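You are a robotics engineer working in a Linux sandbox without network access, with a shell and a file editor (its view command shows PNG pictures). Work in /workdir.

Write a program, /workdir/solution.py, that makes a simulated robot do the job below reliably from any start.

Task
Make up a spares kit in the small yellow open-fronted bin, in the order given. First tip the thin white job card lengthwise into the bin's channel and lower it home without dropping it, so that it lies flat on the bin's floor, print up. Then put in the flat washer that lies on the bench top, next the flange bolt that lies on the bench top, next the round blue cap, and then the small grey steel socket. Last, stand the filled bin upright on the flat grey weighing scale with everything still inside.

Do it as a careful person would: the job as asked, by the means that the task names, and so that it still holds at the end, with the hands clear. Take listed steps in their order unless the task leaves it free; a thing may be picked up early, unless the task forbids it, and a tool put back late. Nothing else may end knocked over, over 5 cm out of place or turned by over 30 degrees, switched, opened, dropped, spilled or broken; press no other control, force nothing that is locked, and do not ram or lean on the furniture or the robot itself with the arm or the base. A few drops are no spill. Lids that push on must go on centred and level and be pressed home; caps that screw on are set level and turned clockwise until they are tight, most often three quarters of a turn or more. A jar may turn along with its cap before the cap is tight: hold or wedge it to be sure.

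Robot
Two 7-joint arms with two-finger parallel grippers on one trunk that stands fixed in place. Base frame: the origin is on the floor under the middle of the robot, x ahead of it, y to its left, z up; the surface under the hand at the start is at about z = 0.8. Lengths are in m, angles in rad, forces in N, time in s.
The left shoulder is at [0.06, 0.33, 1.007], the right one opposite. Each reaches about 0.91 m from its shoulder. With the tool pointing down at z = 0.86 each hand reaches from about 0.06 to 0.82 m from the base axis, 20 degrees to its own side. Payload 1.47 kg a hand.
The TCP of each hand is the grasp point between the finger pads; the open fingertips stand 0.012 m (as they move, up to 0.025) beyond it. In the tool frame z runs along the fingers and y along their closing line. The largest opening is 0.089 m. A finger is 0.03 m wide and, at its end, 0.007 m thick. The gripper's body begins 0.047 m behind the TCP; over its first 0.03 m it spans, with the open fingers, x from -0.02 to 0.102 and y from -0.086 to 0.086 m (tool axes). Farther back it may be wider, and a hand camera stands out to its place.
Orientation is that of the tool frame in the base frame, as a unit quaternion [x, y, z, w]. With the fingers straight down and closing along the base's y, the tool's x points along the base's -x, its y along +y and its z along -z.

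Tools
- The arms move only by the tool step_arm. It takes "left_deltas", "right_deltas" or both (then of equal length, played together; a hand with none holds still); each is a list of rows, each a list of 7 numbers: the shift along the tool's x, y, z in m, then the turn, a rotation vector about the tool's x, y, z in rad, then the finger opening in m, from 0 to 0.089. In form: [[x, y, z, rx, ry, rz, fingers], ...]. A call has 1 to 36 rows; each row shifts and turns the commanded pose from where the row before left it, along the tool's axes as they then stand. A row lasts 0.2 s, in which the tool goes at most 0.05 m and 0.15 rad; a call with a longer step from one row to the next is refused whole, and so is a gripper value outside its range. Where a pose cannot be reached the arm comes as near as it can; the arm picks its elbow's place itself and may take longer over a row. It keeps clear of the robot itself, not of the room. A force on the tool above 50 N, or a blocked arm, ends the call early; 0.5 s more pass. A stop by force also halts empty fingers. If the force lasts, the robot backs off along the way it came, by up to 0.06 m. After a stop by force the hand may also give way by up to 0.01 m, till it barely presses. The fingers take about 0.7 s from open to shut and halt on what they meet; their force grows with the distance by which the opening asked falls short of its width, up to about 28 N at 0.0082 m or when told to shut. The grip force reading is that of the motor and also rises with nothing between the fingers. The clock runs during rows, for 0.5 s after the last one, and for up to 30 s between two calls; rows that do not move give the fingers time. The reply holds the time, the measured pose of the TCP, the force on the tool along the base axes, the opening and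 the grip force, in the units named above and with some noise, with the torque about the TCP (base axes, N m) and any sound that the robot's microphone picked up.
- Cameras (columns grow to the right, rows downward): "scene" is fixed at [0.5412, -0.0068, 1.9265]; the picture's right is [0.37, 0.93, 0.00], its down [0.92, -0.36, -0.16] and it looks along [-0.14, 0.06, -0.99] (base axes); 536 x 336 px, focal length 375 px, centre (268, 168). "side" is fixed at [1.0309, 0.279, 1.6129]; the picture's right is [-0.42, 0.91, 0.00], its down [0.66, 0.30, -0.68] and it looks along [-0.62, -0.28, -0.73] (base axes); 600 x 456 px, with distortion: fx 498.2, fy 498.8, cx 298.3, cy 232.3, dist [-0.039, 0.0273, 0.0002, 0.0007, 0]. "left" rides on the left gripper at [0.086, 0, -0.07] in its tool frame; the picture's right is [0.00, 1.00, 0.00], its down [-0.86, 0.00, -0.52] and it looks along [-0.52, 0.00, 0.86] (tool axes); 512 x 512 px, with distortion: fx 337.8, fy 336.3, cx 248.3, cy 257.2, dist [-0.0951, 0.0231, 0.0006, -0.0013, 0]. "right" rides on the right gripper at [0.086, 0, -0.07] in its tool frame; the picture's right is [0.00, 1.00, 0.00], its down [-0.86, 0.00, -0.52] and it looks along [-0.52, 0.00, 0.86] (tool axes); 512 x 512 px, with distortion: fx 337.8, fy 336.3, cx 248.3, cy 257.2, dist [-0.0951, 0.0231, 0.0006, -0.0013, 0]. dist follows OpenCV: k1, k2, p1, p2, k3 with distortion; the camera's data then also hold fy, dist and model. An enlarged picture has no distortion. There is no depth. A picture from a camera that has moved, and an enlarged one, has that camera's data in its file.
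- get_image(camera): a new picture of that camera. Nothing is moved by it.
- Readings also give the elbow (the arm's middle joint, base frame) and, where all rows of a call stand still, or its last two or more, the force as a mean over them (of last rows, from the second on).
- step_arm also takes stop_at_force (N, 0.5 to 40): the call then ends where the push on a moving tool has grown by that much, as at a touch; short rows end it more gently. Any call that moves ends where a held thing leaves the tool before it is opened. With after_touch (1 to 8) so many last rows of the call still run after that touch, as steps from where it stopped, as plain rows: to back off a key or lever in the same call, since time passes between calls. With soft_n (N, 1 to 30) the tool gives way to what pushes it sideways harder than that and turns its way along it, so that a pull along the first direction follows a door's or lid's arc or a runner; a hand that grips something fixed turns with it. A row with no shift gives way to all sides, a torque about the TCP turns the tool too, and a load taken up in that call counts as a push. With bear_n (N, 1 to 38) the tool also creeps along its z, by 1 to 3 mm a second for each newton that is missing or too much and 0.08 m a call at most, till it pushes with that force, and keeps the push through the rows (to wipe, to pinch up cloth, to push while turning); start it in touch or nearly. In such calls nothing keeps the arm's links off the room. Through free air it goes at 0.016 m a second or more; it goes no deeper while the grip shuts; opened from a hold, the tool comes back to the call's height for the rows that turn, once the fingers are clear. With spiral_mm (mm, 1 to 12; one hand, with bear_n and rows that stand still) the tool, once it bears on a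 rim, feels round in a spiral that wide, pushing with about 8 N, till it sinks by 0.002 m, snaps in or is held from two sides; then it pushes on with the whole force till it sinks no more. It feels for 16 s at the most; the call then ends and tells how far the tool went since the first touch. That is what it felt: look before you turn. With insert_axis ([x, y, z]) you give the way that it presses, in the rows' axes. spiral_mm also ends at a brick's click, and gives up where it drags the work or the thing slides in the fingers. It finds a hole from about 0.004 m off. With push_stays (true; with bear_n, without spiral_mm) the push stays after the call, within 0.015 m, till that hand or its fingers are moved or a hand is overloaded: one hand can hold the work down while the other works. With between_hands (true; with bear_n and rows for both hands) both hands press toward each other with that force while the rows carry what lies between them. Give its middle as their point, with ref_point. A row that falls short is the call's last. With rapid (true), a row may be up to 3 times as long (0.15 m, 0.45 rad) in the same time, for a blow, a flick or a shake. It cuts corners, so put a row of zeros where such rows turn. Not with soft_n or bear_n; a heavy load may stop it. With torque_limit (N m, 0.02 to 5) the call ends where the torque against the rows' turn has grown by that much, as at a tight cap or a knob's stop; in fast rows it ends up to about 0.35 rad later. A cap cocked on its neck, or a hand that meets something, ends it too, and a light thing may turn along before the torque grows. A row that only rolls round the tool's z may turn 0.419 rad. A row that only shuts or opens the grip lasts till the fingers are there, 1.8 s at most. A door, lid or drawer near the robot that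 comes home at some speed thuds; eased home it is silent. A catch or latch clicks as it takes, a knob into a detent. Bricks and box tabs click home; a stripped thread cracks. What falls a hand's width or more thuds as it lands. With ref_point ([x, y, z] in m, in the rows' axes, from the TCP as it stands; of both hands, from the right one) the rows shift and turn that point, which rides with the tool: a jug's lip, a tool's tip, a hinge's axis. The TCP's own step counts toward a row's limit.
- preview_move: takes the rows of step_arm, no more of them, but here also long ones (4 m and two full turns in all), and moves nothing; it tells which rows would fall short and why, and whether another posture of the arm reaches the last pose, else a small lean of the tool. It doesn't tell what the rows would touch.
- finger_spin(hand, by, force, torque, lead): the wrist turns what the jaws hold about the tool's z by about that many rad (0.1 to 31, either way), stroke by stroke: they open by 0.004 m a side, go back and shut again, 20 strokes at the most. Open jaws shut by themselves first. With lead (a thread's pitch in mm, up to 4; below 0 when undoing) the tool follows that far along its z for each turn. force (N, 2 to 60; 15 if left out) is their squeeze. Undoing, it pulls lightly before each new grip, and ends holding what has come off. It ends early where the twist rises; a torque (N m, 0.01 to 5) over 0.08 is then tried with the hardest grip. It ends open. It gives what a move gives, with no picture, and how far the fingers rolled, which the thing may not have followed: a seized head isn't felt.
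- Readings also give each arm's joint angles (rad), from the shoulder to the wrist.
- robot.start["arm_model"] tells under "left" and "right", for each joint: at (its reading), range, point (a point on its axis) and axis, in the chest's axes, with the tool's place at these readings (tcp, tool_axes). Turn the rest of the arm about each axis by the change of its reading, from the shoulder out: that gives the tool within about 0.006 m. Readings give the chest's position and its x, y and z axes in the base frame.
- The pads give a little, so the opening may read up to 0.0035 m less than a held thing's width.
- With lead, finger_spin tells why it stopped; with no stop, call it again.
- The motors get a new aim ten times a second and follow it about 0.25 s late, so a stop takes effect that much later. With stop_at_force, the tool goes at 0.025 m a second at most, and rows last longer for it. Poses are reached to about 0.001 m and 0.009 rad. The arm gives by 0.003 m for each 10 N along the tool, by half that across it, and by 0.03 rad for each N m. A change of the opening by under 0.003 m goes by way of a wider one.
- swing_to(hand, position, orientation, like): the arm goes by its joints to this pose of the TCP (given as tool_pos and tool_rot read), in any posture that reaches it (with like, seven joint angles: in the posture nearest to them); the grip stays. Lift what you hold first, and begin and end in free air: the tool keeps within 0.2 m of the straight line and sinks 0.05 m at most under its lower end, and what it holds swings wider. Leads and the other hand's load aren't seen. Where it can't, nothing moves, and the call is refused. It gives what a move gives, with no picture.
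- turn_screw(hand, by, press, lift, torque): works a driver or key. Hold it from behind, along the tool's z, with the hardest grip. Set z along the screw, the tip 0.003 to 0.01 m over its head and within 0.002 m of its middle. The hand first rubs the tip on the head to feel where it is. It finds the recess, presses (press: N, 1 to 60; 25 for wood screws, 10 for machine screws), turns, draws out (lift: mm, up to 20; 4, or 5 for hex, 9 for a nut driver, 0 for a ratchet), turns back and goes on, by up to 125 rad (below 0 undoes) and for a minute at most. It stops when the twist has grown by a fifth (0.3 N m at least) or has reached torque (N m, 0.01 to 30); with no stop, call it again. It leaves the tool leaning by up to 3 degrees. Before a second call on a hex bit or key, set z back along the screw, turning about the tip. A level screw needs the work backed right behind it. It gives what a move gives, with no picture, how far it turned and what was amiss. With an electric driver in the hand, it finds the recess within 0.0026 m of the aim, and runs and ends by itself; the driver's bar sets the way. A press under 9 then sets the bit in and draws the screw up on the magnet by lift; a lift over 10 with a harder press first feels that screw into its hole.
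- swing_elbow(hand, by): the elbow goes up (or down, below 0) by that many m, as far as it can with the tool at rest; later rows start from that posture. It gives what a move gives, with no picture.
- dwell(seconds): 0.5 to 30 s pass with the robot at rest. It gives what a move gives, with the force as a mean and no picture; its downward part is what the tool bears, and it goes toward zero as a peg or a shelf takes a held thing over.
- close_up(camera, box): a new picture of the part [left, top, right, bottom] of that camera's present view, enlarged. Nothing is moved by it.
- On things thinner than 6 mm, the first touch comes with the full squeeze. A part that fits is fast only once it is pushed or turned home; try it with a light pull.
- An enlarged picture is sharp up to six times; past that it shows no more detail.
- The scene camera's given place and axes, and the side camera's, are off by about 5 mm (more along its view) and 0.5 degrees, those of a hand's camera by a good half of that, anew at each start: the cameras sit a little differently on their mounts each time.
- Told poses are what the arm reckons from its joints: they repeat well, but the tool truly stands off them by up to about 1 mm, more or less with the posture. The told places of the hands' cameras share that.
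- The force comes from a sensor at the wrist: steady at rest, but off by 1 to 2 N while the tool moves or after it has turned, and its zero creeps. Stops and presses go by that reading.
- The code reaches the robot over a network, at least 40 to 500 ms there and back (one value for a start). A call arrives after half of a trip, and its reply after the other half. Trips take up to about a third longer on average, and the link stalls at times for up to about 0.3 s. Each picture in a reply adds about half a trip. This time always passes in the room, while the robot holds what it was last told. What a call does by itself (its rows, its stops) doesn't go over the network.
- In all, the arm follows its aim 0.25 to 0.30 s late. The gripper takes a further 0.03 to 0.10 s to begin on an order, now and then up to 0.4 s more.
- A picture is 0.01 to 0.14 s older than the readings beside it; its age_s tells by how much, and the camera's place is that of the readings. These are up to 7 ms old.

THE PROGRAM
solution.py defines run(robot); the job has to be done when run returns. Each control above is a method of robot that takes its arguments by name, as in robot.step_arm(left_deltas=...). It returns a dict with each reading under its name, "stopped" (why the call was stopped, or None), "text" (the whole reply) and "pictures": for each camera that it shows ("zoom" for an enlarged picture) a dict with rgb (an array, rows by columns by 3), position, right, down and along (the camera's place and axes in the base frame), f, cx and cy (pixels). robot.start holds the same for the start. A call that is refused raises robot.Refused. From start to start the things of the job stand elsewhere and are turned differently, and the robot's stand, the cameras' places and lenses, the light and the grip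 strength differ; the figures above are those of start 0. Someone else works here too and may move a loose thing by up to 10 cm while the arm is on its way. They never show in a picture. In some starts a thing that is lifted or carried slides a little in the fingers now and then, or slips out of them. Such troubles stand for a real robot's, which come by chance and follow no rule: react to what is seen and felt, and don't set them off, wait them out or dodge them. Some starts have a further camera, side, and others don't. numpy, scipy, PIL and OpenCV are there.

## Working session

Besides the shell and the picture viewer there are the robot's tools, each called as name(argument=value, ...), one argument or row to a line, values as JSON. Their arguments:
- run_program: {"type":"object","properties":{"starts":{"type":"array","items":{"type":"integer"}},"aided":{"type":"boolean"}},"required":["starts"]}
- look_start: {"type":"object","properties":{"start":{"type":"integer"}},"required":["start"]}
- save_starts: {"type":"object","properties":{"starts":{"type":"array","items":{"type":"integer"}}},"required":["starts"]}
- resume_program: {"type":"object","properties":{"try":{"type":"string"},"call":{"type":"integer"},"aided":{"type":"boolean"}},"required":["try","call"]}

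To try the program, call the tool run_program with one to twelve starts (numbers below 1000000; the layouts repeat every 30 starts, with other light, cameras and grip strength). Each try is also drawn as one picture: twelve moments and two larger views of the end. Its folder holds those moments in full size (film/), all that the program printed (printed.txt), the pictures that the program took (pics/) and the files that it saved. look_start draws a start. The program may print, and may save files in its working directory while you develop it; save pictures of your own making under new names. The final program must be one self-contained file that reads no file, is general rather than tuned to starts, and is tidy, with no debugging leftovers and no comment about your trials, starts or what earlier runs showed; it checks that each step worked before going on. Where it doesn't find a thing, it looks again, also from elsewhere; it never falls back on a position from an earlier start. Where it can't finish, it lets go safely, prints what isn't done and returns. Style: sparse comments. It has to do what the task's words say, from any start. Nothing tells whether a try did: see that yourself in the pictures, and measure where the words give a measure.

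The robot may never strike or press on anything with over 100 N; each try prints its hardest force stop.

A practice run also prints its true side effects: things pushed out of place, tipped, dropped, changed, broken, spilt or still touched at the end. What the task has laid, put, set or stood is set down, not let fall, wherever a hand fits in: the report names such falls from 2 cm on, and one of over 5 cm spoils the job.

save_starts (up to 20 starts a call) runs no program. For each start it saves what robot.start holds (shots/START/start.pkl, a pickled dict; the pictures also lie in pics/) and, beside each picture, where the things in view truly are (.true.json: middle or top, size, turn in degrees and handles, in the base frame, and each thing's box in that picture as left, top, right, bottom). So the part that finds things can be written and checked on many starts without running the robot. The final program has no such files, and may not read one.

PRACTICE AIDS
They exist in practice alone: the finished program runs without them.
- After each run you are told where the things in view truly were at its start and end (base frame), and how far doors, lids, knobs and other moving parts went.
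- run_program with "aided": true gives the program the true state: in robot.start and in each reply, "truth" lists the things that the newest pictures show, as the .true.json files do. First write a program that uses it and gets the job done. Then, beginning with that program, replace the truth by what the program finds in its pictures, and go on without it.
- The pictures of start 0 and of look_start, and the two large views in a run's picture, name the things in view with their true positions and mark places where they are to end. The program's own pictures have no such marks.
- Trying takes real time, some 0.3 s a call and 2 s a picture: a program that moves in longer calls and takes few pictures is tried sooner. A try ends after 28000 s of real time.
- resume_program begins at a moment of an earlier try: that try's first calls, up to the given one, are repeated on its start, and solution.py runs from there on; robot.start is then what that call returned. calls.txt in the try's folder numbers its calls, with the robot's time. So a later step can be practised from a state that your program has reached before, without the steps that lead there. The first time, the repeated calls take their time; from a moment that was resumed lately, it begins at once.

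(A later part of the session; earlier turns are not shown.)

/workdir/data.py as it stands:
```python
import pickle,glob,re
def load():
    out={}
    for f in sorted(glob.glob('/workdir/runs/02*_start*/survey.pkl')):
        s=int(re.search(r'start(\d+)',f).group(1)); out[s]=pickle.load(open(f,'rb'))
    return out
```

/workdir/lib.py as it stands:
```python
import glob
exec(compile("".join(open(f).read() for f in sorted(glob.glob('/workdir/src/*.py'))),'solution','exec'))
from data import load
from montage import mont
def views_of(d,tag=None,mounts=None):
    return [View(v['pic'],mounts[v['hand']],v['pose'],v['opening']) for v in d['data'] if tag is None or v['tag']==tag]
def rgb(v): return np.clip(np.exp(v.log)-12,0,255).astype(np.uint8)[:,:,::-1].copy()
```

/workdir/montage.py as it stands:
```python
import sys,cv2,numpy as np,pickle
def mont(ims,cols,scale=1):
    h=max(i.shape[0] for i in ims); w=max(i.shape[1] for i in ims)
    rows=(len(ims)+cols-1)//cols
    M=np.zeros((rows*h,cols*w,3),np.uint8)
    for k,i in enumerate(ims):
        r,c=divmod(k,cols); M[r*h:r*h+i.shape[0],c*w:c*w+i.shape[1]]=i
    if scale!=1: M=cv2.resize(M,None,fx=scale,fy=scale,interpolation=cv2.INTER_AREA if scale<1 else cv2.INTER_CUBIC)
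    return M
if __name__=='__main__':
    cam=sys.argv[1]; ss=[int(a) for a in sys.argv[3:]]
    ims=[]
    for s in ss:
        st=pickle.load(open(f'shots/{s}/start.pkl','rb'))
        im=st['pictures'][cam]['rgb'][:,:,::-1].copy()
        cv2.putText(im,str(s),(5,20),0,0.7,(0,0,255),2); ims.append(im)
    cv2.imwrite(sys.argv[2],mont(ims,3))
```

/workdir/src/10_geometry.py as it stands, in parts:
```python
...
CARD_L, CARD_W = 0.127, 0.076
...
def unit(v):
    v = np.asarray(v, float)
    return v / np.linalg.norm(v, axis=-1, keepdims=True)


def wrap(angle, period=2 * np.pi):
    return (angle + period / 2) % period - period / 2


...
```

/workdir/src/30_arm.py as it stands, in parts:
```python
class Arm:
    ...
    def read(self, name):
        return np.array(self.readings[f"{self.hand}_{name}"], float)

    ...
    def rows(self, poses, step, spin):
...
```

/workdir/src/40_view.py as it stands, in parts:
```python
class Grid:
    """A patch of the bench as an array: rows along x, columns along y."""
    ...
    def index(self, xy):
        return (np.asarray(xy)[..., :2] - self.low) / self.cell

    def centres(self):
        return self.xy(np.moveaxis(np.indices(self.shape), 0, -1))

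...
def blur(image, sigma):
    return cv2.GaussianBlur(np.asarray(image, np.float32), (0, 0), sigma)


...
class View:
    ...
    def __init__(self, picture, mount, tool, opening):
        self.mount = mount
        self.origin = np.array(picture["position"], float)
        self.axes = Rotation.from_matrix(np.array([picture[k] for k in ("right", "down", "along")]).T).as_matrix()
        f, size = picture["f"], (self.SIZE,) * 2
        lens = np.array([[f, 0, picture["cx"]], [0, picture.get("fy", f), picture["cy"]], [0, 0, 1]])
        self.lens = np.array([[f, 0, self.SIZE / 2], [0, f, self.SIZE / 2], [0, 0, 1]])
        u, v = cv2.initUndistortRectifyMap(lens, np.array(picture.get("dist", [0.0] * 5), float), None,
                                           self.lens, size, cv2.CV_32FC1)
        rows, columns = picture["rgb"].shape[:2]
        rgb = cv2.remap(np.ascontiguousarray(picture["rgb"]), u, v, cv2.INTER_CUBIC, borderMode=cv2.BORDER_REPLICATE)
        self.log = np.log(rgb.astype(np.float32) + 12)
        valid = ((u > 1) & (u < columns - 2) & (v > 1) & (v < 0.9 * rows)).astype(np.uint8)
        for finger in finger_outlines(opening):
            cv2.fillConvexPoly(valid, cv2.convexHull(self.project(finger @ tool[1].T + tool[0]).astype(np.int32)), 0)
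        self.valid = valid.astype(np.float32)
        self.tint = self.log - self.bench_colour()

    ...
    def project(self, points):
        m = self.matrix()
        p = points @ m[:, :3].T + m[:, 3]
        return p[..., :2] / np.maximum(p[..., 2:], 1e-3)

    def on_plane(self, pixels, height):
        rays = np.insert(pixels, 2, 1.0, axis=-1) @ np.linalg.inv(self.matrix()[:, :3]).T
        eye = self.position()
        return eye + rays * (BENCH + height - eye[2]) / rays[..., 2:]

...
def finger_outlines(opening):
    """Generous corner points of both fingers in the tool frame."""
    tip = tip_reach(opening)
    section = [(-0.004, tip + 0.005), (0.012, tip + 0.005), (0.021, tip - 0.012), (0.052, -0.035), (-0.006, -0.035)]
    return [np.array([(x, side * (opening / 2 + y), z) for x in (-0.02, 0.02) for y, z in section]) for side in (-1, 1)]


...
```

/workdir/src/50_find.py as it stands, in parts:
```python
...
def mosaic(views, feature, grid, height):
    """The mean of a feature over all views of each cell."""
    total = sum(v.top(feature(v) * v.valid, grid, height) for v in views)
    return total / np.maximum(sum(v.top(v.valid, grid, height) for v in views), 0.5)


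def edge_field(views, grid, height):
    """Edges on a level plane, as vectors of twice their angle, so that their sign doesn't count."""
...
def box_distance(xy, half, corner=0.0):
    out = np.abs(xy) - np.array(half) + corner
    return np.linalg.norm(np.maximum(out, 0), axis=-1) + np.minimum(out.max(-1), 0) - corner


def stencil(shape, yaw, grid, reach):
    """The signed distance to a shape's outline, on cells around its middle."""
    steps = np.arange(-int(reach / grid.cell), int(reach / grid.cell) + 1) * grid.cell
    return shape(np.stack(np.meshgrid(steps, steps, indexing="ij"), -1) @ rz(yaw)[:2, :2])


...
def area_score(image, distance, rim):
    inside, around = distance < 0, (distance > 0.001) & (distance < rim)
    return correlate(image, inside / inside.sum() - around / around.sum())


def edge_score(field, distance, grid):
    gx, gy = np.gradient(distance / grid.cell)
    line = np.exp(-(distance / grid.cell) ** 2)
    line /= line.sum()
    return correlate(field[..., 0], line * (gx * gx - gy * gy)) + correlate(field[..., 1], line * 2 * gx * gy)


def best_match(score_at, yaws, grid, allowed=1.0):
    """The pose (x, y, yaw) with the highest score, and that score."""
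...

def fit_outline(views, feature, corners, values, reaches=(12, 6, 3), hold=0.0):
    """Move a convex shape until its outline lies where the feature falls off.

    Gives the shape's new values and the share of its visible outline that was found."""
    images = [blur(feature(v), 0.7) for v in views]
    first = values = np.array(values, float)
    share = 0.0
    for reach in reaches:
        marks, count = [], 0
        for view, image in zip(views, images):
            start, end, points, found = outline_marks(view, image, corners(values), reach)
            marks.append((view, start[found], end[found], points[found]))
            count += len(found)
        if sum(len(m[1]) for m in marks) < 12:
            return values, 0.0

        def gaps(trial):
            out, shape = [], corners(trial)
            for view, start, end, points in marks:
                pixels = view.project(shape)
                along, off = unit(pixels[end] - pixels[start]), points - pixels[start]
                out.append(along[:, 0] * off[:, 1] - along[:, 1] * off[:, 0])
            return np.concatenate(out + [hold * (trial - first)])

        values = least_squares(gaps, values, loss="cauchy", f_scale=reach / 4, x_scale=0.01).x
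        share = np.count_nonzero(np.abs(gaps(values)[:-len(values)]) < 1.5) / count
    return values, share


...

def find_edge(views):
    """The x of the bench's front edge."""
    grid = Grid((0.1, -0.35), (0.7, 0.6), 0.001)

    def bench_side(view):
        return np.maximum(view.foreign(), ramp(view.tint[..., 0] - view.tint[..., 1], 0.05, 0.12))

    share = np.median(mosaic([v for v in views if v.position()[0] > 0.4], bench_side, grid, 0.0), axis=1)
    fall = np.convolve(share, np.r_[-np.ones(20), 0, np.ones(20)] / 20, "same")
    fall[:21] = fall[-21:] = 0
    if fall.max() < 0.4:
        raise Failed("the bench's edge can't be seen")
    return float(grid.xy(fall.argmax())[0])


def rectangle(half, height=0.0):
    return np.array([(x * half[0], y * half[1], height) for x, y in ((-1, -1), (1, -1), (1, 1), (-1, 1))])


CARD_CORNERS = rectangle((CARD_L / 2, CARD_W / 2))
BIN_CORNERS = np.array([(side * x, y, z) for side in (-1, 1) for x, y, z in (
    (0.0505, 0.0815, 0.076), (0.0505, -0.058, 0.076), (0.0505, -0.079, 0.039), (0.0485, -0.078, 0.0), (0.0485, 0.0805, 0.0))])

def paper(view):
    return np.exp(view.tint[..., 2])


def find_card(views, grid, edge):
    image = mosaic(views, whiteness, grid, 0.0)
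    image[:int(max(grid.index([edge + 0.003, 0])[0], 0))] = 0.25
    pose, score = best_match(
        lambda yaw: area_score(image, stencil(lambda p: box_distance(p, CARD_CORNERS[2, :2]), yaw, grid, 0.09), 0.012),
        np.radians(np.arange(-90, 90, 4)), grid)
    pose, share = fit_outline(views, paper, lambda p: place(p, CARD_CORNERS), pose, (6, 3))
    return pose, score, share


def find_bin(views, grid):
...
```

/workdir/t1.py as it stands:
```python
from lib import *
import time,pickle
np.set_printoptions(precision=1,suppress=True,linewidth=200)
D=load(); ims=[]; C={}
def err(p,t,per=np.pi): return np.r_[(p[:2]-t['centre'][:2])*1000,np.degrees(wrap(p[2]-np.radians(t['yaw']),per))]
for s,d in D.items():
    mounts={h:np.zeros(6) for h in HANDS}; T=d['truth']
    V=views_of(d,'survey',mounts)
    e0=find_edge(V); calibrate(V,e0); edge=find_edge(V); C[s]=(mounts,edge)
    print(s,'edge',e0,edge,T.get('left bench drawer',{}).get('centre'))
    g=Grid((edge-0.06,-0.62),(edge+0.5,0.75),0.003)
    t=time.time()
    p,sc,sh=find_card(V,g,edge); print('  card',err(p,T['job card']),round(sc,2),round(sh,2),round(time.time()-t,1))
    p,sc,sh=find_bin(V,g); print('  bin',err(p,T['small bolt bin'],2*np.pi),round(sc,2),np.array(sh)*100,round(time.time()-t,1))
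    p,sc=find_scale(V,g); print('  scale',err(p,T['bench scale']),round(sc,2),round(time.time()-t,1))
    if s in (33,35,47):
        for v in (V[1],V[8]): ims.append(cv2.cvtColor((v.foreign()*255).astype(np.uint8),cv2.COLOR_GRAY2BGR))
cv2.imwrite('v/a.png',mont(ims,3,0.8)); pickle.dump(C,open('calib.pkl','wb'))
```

View /workdir/v/a.png

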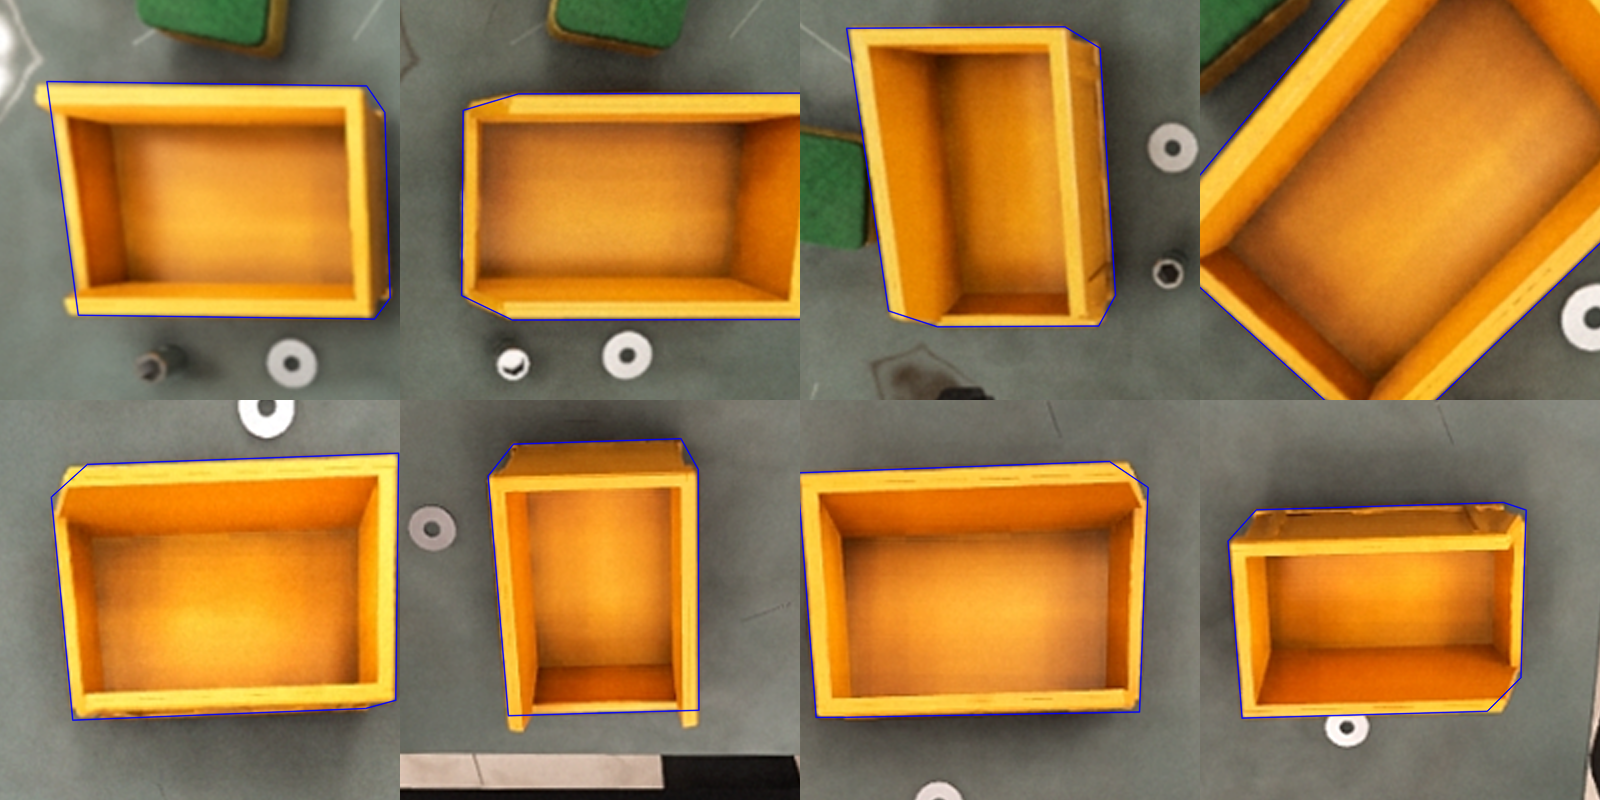

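```bash
cd /workdir
python3 - <<'EOF'
s=open('src/50_find.py').read()
a=s.index('def fit_outline'); b=s.index('def find_edge')
s=s[:a]+'''def fit_outline(views, feature, pieces, values, reaches=(12, 6, 3), hold=0.0):
    """Move a shape of convex pieces until its outline lies where the feature falls off.

    Gives the shape's new values and the share of its visible outline that was found."""
    images = [blur(feature(v), 0.7) for v in views]
    first = values = np.array(values, float)
    share = 0.0
    for reach in reaches:
        marks, count = [], 0
        for view, image in zip(views, images):
            start, end, points, found = outline_marks(view, image, pieces(values), reach)
            marks.append((view, start[found], end[found], points[found]))
            count += len(found)
        if sum(len(m[1]) for m in marks) < 12:
            return values, 0.0

        def gaps(trial):
            out, corners = [], pieces(trial).reshape(-1, 3)
            for view, start, end, points in marks:
                pixels = view.project(corners)
                along, off = unit(pixels[end] - pixels[start]), points - pixels[start]
                out.append(along[:, 0] * off[:, 1] - along[:, 1] * off[:, 0])
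            return np.concatenate(out + [hold * (trial - first)])

        values = least_squares(gaps, values, loss="cauchy", f_scale=reach / 4, x_scale=0.01).x
        share = np.count_nonzero(np.abs(gaps(values)[:-len(values)]) < 1.5) / count
    return values, share


def outline_marks(view, image, pieces, reach):
    """Along the visible outline: the corners of each point's side, the nearby edge, and whether there is one."""
    pixels = view.project(pieces).reshape(-1, 2)
    sides = []
    for piece in np.arange(len(pixels)).reshape(len(pieces), -1):
        hull = piece[cv2.convexHull(pixels[piece].astype(np.float32), returnPoints=False).ravel()]
        for a, b in zip(hull, np.roll(hull, -1)):
            count = int(min(np.linalg.norm(pixels[b] - pixels[a]) / 5, 150))
            sides += [(a, b, (i + 0.5) / count) for i in range(count)]
    start, end, part = np.array(sides).reshape(-1, 3).T
    start, end = start.astype(int), end.astype(int)
    outward = unit(pixels[end] - pixels[start])[:, ::-1] * [1, -1]
    points = pixels[start] + part[:, None] * (pixels[end] - pixels[start])
    steps = np.arange(-reach - 1.5, reach + 2, 0.5)
    probes = (points[:, None] + steps[:, None] * outward[:, None]).T[::-1]
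    seen = ndimage.map_coordinates(view.valid, probes, order=0).min(0, initial=1) > 0
    seen &= ndimage.map_coordinates(view.cover(pieces), (points + 2 * outward).T[::-1], order=0) == 0
    profile = ndimage.map_coordinates(image, probes[..., seen], order=1)
    fall = (profile[:-6] - profile[6:]) * (1 - 0.3 * np.abs(steps[3:-3, None]) / reach)
    weight = np.maximum(fall - 0.7 * fall.max(0), 0) * (np.abs(np.arange(len(fall))[:, None] - fall.argmax(0)) < 5)
    offset = steps[3:-3] @ weight / (weight.sum(0) + 1e-9)
    return start[seen], end[seen], points[seen] + offset[:, None] * outward[seen], fall.max(0) > 0.15


'''+s[b:]
a=s.index('CARD_CORNERS ='); b=s.index('def paper')
s=s[:a]+'''def prism(profile, left, right):
    """A side profile of the bin, drawn out from x = left to right."""
    return [(x, y, z) for x in (left, right) for y, z in profile]


CARD_CORNERS = rectangle((CARD_L / 2, CARD_W / 2))[None]
BIN_PROFILE = [(0.0848, 0.074), (-0.064, 0.074), (-0.083, 0.036), (-0.074, 0.003), (0.0795, 0.003)]
BIN_PIECES = np.array([
    prism(BIN_PROFILE, -0.0532, -0.045), prism(BIN_PROFILE, 0.045, 0.0532),
    prism([(0.0848, 0.074), (0.0, 0.06), (-0.083, 0.035), (-0.074, 0.003), (0.0795, 0.003)], -0.051, 0.051)])
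BIN_PIECES[..., 0] = np.clip(BIN_PIECES[..., 0], *np.outer([-1, 1], 0.051 + BIN_PIECES[..., 2] * 0.03).reshape(2, 3, -1))


'''+s[b:]
s=s.replace("CARD_CORNERS[2, :2]","(CARD_L / 2, CARD_W / 2)").replace("BIN_CORNERS","BIN_PIECES")
s+='''

def washer_shape(xy):
    return np.abs(np.linalg.norm(xy, axis=-1) - 0.0094) - 0.0041


def bolt_shape(xy):
    """A bolt along x, its head towards +x."""
    return np.minimum(box_distance(xy, (0.0245, 0.005)), box_distance(xy - [0.0185, 0], (0.006, 0.009), 0.002))


def round_shape(radius):
    return lambda xy: np.linalg.norm(xy, axis=-1) - radius


def metal(view):
    tint = blur(view.tint, 0.7)
    ground = cv2.resize(cv2.medianBlur(np.uint8(np.clip(128 + 100 * tint[::3, ::3], 0, 255)), 31), tint.shape[:2])
    red, green, blue = np.moveaxis(tint - (ground - 128.0) / 100, 2, 0)
    return np.clip(2.5 * np.maximum(green, 0) + 4 * np.maximum(red - green, 0), 0, 1)


def part_scores(name, views, grid):
    """A function from a yaw to the part's score on each cell."""
    if name == "cap":
        score = area_score(mosaic(views, blueness, grid, 0.011), stencil(round_shape(0.0145), 0, grid, 0.026), 0.01)
    elif name == "washer":
        score = edge_score(edge_field(views, grid, 0.002), stencil(washer_shape, 0, grid, 0.018), grid)
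    elif name == "socket":
        score = edge_score(edge_field(views, grid, 0.028), stencil(round_shape(0.0093), 0, grid, 0.013), grid)
    else:
        image, field = mosaic(views, metal, grid, 0.009), edge_field(views, grid, 0.008)
        def score_at(yaw):
            d = stencil(bolt_shape, yaw, grid, 0.036)
            return 0.5 * (area_score(image, d, 0.008) + edge_score(field, d, grid))
        return score_at
    return lambda yaw: score
'''
open('src/50_find.py','w').write(s)
s=open('src/40_view.py').read()
s=s.replace('''        for finger in finger_outlines(opening):
            cv2.fillConvexPoly(valid, cv2.convexHull(self.project(finger @ tool[1].T + tool[0]).astype(np.int32)), 0)
        self.valid = valid.astype(np.float32)
''','''        self.valid = valid * (1 - self.cover(finger_outlines(opening) @ tool[1].T + tool[0]))
''').replace("(v < 0.9 * rows)).astype(np.uint8)","(v < 0.9 * rows))")
s=s.replace('''    def on_plane''','''    def cover(self, pieces):
        """The pixels that these convex pieces fill."""
        mask = np.zeros((self.SIZE,) * 2, np.float32)
        for pixels in self.project(np.asarray(pieces)):
            cv2.fillConvexPoly(mask, cv2.convexHull(np.clip(np.rint(pixels), -9999, 9999).astype(np.int32)), 1.0)
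        return mask

    def on_plane''')
s=s.replace("return [np.array([(x, side * (opening / 2 + y), z) for x in (-0.02, 0.02) for y, z in section]) for side in (-1, 1)]","return np.array([[(x, side * (opening / 2 + y), z) for x in (-0.02, 0.02) for y, z in section] for side in (-1, 1)])")
open('src/40_view.py','w').write(s)
EOF
cat > t2.py <<'EOF'
from lib import *
import pickle,time,sys
np.set_printoptions(precision=1,suppress=True,linewidth=200)
D=load(); C=pickle.load(open('calib.pkl','rb')); ims=[]
N={'washer':'washer','bolt':'flange bolt','cap':'new breather cap','socket':'socket'}
def err(p,t,per=np.pi,off=0): return np.r_[(p[:2]-t['centre'][:2])*1000,np.degrees(wrap(p[2]-np.radians(t['yaw']+off),per))]
for s,d in D.items():
    mounts,edge=C[s]; T=d['truth']
    V=views_of(d,'survey',mounts)
    g=Grid((edge-0.06,-0.62),(edge+0.5,0.75),0.003)
    p,sc,sh=find_bin(V,g); print(s,'bin',err(p,T['small bolt bin'],2*np.pi),round(sc,2),np.array(sh)*100,end=' near ')
    p,sc,sh=find_bin(views_of(d,'small bolt bin',mounts),g); print(err(p,T['small bolt bin'],2*np.pi),round(sc,2),np.array(sh)*100)
    for name,tn in N.items():
        out=[]
        for VV,g in ((V,Grid((edge,-0.45),(edge+0.46,0.72),0.001)),(views_of(d,tn,mounts),Grid(np.array(T[tn]['centre'][:2])-0.12,np.array(T[tn]['centre'][:2])+0.12,0.0007))):
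            t=time.time(); f=part_scores(name,VV,g); yaws=np.radians(np.arange(0,360,10)) if name=='bolt' else [0]
            ok=(g.centres()[...,0]>edge+0.005)
            p,sc=best_match(f,yaws,g,ok)
            far=ok&(np.linalg.norm(g.centres()-p[:2],axis=-1)>0.03)
            p2,sc2=best_match(f,yaws,g,far)
            near=min(T,key=lambda k:np.linalg.norm(T[k]['centre'][:2]-p2[:2]))
            out.append(f"{err(p,T[tn],2*np.pi,90)[:3 if name=='bolt' else 2]} {sc:.2f}/{sc2:.2f} {near[-6:]} {np.linalg.norm(T[near]['centre'][:2]-p2[:2])*1000:.0f} {time.time()-t:.1f}s")
        print('   ',name,' | '.join(out))
EOF
python3 t2.py
```

```text
33 bin [-1.5 -1.4 -0. ] 0.68 [65.9 89.7] near [-1.4 -1.7 -0. ] 0.81 [90.3 94.7]
    washer [-0.8 -1.4] 0.86/0.49 er cap 1 0.6s | [-1.6 -0.5] 0.67/0.43 socket 22 0.0s
    bolt [-0.5 -2.1  3. ] 0.54/0.46  stamp 74 4.7s | [-0.9 -1.5  3. ] 0.56/0.35 socket 37 1.1s
    cap [-0.5 -2.1] 0.90/0.00 socket 56 0.1s | [-0.8 -2.1] 0.96/0.00 b card 33 0.0s
    socket [-0.8 -1.7] 0.83/0.69 y pack 60 0.5s | [-1.2 -2.2] 0.85/0.50 washer 8 0.0s
35 bin [-0.1 -0.2 -0.3] 0.62 [86.2 68.3] near [ 0.1 -0.6  0. ] 0.75 [94.3 79.6]
    washer [-0.1  0. ] 0.91/0.47 er cap 1 0.5s | [-0.9  0.4] 0.84/0.43 e bolt 19 0.0s
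    bolt [ 223.   65. -129.] 0.52/0.48 e bolt 1 4.8s | [-0.2  1.9 -9. ] 0.52/0.42 button 24 1.1s
    cap [-0.1 -0.3] 0.89/0.00 lt bin 89 0.1s | [0.2 0.7] 0.92/0.00 b card 45 0.0s
    socket [0.1 0.1] 0.79/0.49 button 4 0.6s | [-0.5  0.1] 0.91/0.47 er cap 8 0.0s
43 bin [ 0.8  0.1 -0. ] 0.61 [70.4 94.3] near [ 0.1  0.4 -0.2] 0.75 [76.7 95.1]
    washer [ 0.4 -0.4] 0.90/0.43 er cap 1 0.6s | [ 1.2 -0.8] 0.79/0.40 e bolt 18 0.0s
    bolt [ 252.4  142.  -154. ] 0.45/0.44 nk pad 27 4.7s | [ 0.7  1.5 -4. ] 0.50/0.24  scale 89 1.1s
    cap [ 0.2 -0.2] 0.87/0.00 er cap 155 0.1s | [-0.4  0.2] 0.91/0.00 er cap 101 0.0s
    socket [ 0.1 -0.1] 0.71/0.42 button 68 0.6s | [-0.9  0. ] 0.89/0.50 socket 101 0.0s
44 bin [ 0.1  0.3 -0. ] 0.73 [72.7 95.6] near [-0.2  0.6  0. ] 0.82 [91.9 97.5]
    washer [-0.3  0.5] 0.89/0.48 er cap 1 0.5s | [-0.2  0.4] 0.87/0.22 b card 58 0.0s
    bolt [-0.2 -0.9  4. ] 0.50/0.45 sponge 47 4.6s | [-85.3  62.6 -56. ] 0.53/0.52 e bolt 2 0.9s
    cap [-0.2  0.3] 0.88/0.00 washer 87 0.1s | [-0.2  0.8] 0.96/0.00 er cap 102 0.0s
    socket [-0.2  0.7] 0.82/0.55 button 1 0.4s | [-0.2  0.4] 0.93/0.74 e bolt 31 0.0s
47 bin [-0.3 -0.4 -0.3] 0.62 [77.7 88.8] near [-0.4 -0.2 -0.3] 0.73 [91.9 97.6]
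    washer [-0.1 -0.1] 0.92/0.47 er cap 1 0.5s | [-0.1  0.8] 0.85/0.17 washer 87 0.0s
    bolt [ 0.1  1.1 -1. ] 0.48/0.44 b card 48 4.4s | [ 30.7  97.2 159. ] 0.55/0.54 e bolt 3 0.9s
    cap [ 0.4 -0.4] 0.90/0.00 lt bin 98 0.1s | [-0.1 -0.2] 0.96/0.00 er cap 103 0.0s
    socket [0.2 0.1] 0.80/0.78 runner 48 0.5s | [-0.  -0.5] 0.68/0.42 b card 48 0.0s
49 bin [ 0.8 -0.2  0.3] 0.69 [61.5 84. ] near [ 0.6 -0.5  0.2] 0.75 [69.9 82.4]
    washer [1.3 0.5] 0.90/0.51 er cap 2 0.6s | [1.4 0.4] 0.81/0.39 socket 20 0.0s
    bolt [-0.6 -0.8 -5. ] 0.49/0.44 nk pad 62 5.2s | [-1.7 -1.9  5. ] 0.60/0.38 e bolt 100 1.0s
    cap [1.2 1. ] 0.90/0.00 er cap 149 0.1s | [0.9 1.5] 0.92/0.00 er cap 101 0.0s
    socket [0.9 0.3] 0.69/0.63 button 3 0.6s | [1.1 0.4] 0.96/0.53 washer 11 0.0s
51 bin [ 0.1 -0.8  0.5] 0.67 [94.3 68.8] near [-0.4 -0.7  0.6] 0.73 [91.  66.9]
    washer [-0.3 -1.4] 0.93/0.52 y pack 54 0.5s | [-0.9 -1.2] 0.83/0.40 b card 60 0.0s
    bolt [ 1.2 -1.  -6. ] 0.47/0.45 sponge 46 5.0s | [-1.  -0.6  4. ] 0.61/0.57 lt bin 83 1.1s
    cap [ 0.2 -1.3] 0.90/0.00 y pack 79 0.1s | [-0.9 -0.9] 0.92/0.00 er cap 83 0.0s
    socket [-0.7 -1.4] 0.90/0.85 y pack 49 0.5s | [-0.4 -1.9] 0.68/0.51 b card 78 0.0s
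59 bin [ 0.7 -0.5  0. ] 0.67 [72.1 93.3] near [-0.1 -0.5 -0.2] 0.77 [68.4 95.5]
    washer [-0.3 -0.4] 0.82/0.43 rigger 40 0.5s | [-0.7 -0.3] 0.75/0.42 b card 50 0.0s
    bolt [329.9   3.4 176. ] 0.47/0.42 nk pad 68 5.0s | [0.3 0.  6. ] 0.47/0.32 lt bin 86 1.1s
    cap [ 0.6 -0.9] 0.79/0.00 er cap 46 0.1s | [0.8 0.5] 0.92/0.00 er cap 103 0.0s
    socket [-0.1 -0.7] 0.78/0.65 button 5 0.5s | [-0.2 -1.4] 0.62/0.48 b card 32 0.0s
```

```bash
cd /workdir; cat > t3.py <<'EOF'
from lib import *
import pickle
D=load(); C=pickle.load(open('calib.pkl','rb')); rows=[[],[],[],[],[]]
def energy(v):
    t=blur(v.tint,0.6); l=t.mean(2)
    return np.clip(blur(np.abs(l-blur(l,2.5)),1.0)*7,0,1)
for s,d in D.items():
    mounts,edge=C[s]; T=d['truth']['flange bolt']; c=np.array(T['centre'][:2]); g=Grid(c-0.05,c+0.05,0.0004)
    M=cv2.getRotationMatrix2D((125,125),-T['yaw'],1)
    def fix(im):
        im=cv2.warpAffine(im,M,(250,250))[65:185,30:220]
        return cv2.cvtColor((np.clip(im,0,1)*255).astype(np.uint8),cv2.COLOR_GRAY2BGR) if im.ndim==2 else im
    n=views_of(d,'flange bolt',mounts); V=views_of(d,'survey',mounts)
    rows[0].append(fix(n[0].top(rgb(n[0]),g,0.008))); rows[1].append(fix(mosaic(n,metal,g,0.009))); rows[2].append(fix(mosaic(n,energy,g,0.009)))
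    rows[3].append(fix(mosaic(V,metal,g,0.009))); rows[4].append(fix(mosaic(V,energy,g,0.009)))
cv2.imwrite('v/a.png',mont(sum(rows,[]),8))
EOF
python3 t3.py
```

```text
(no output)
```

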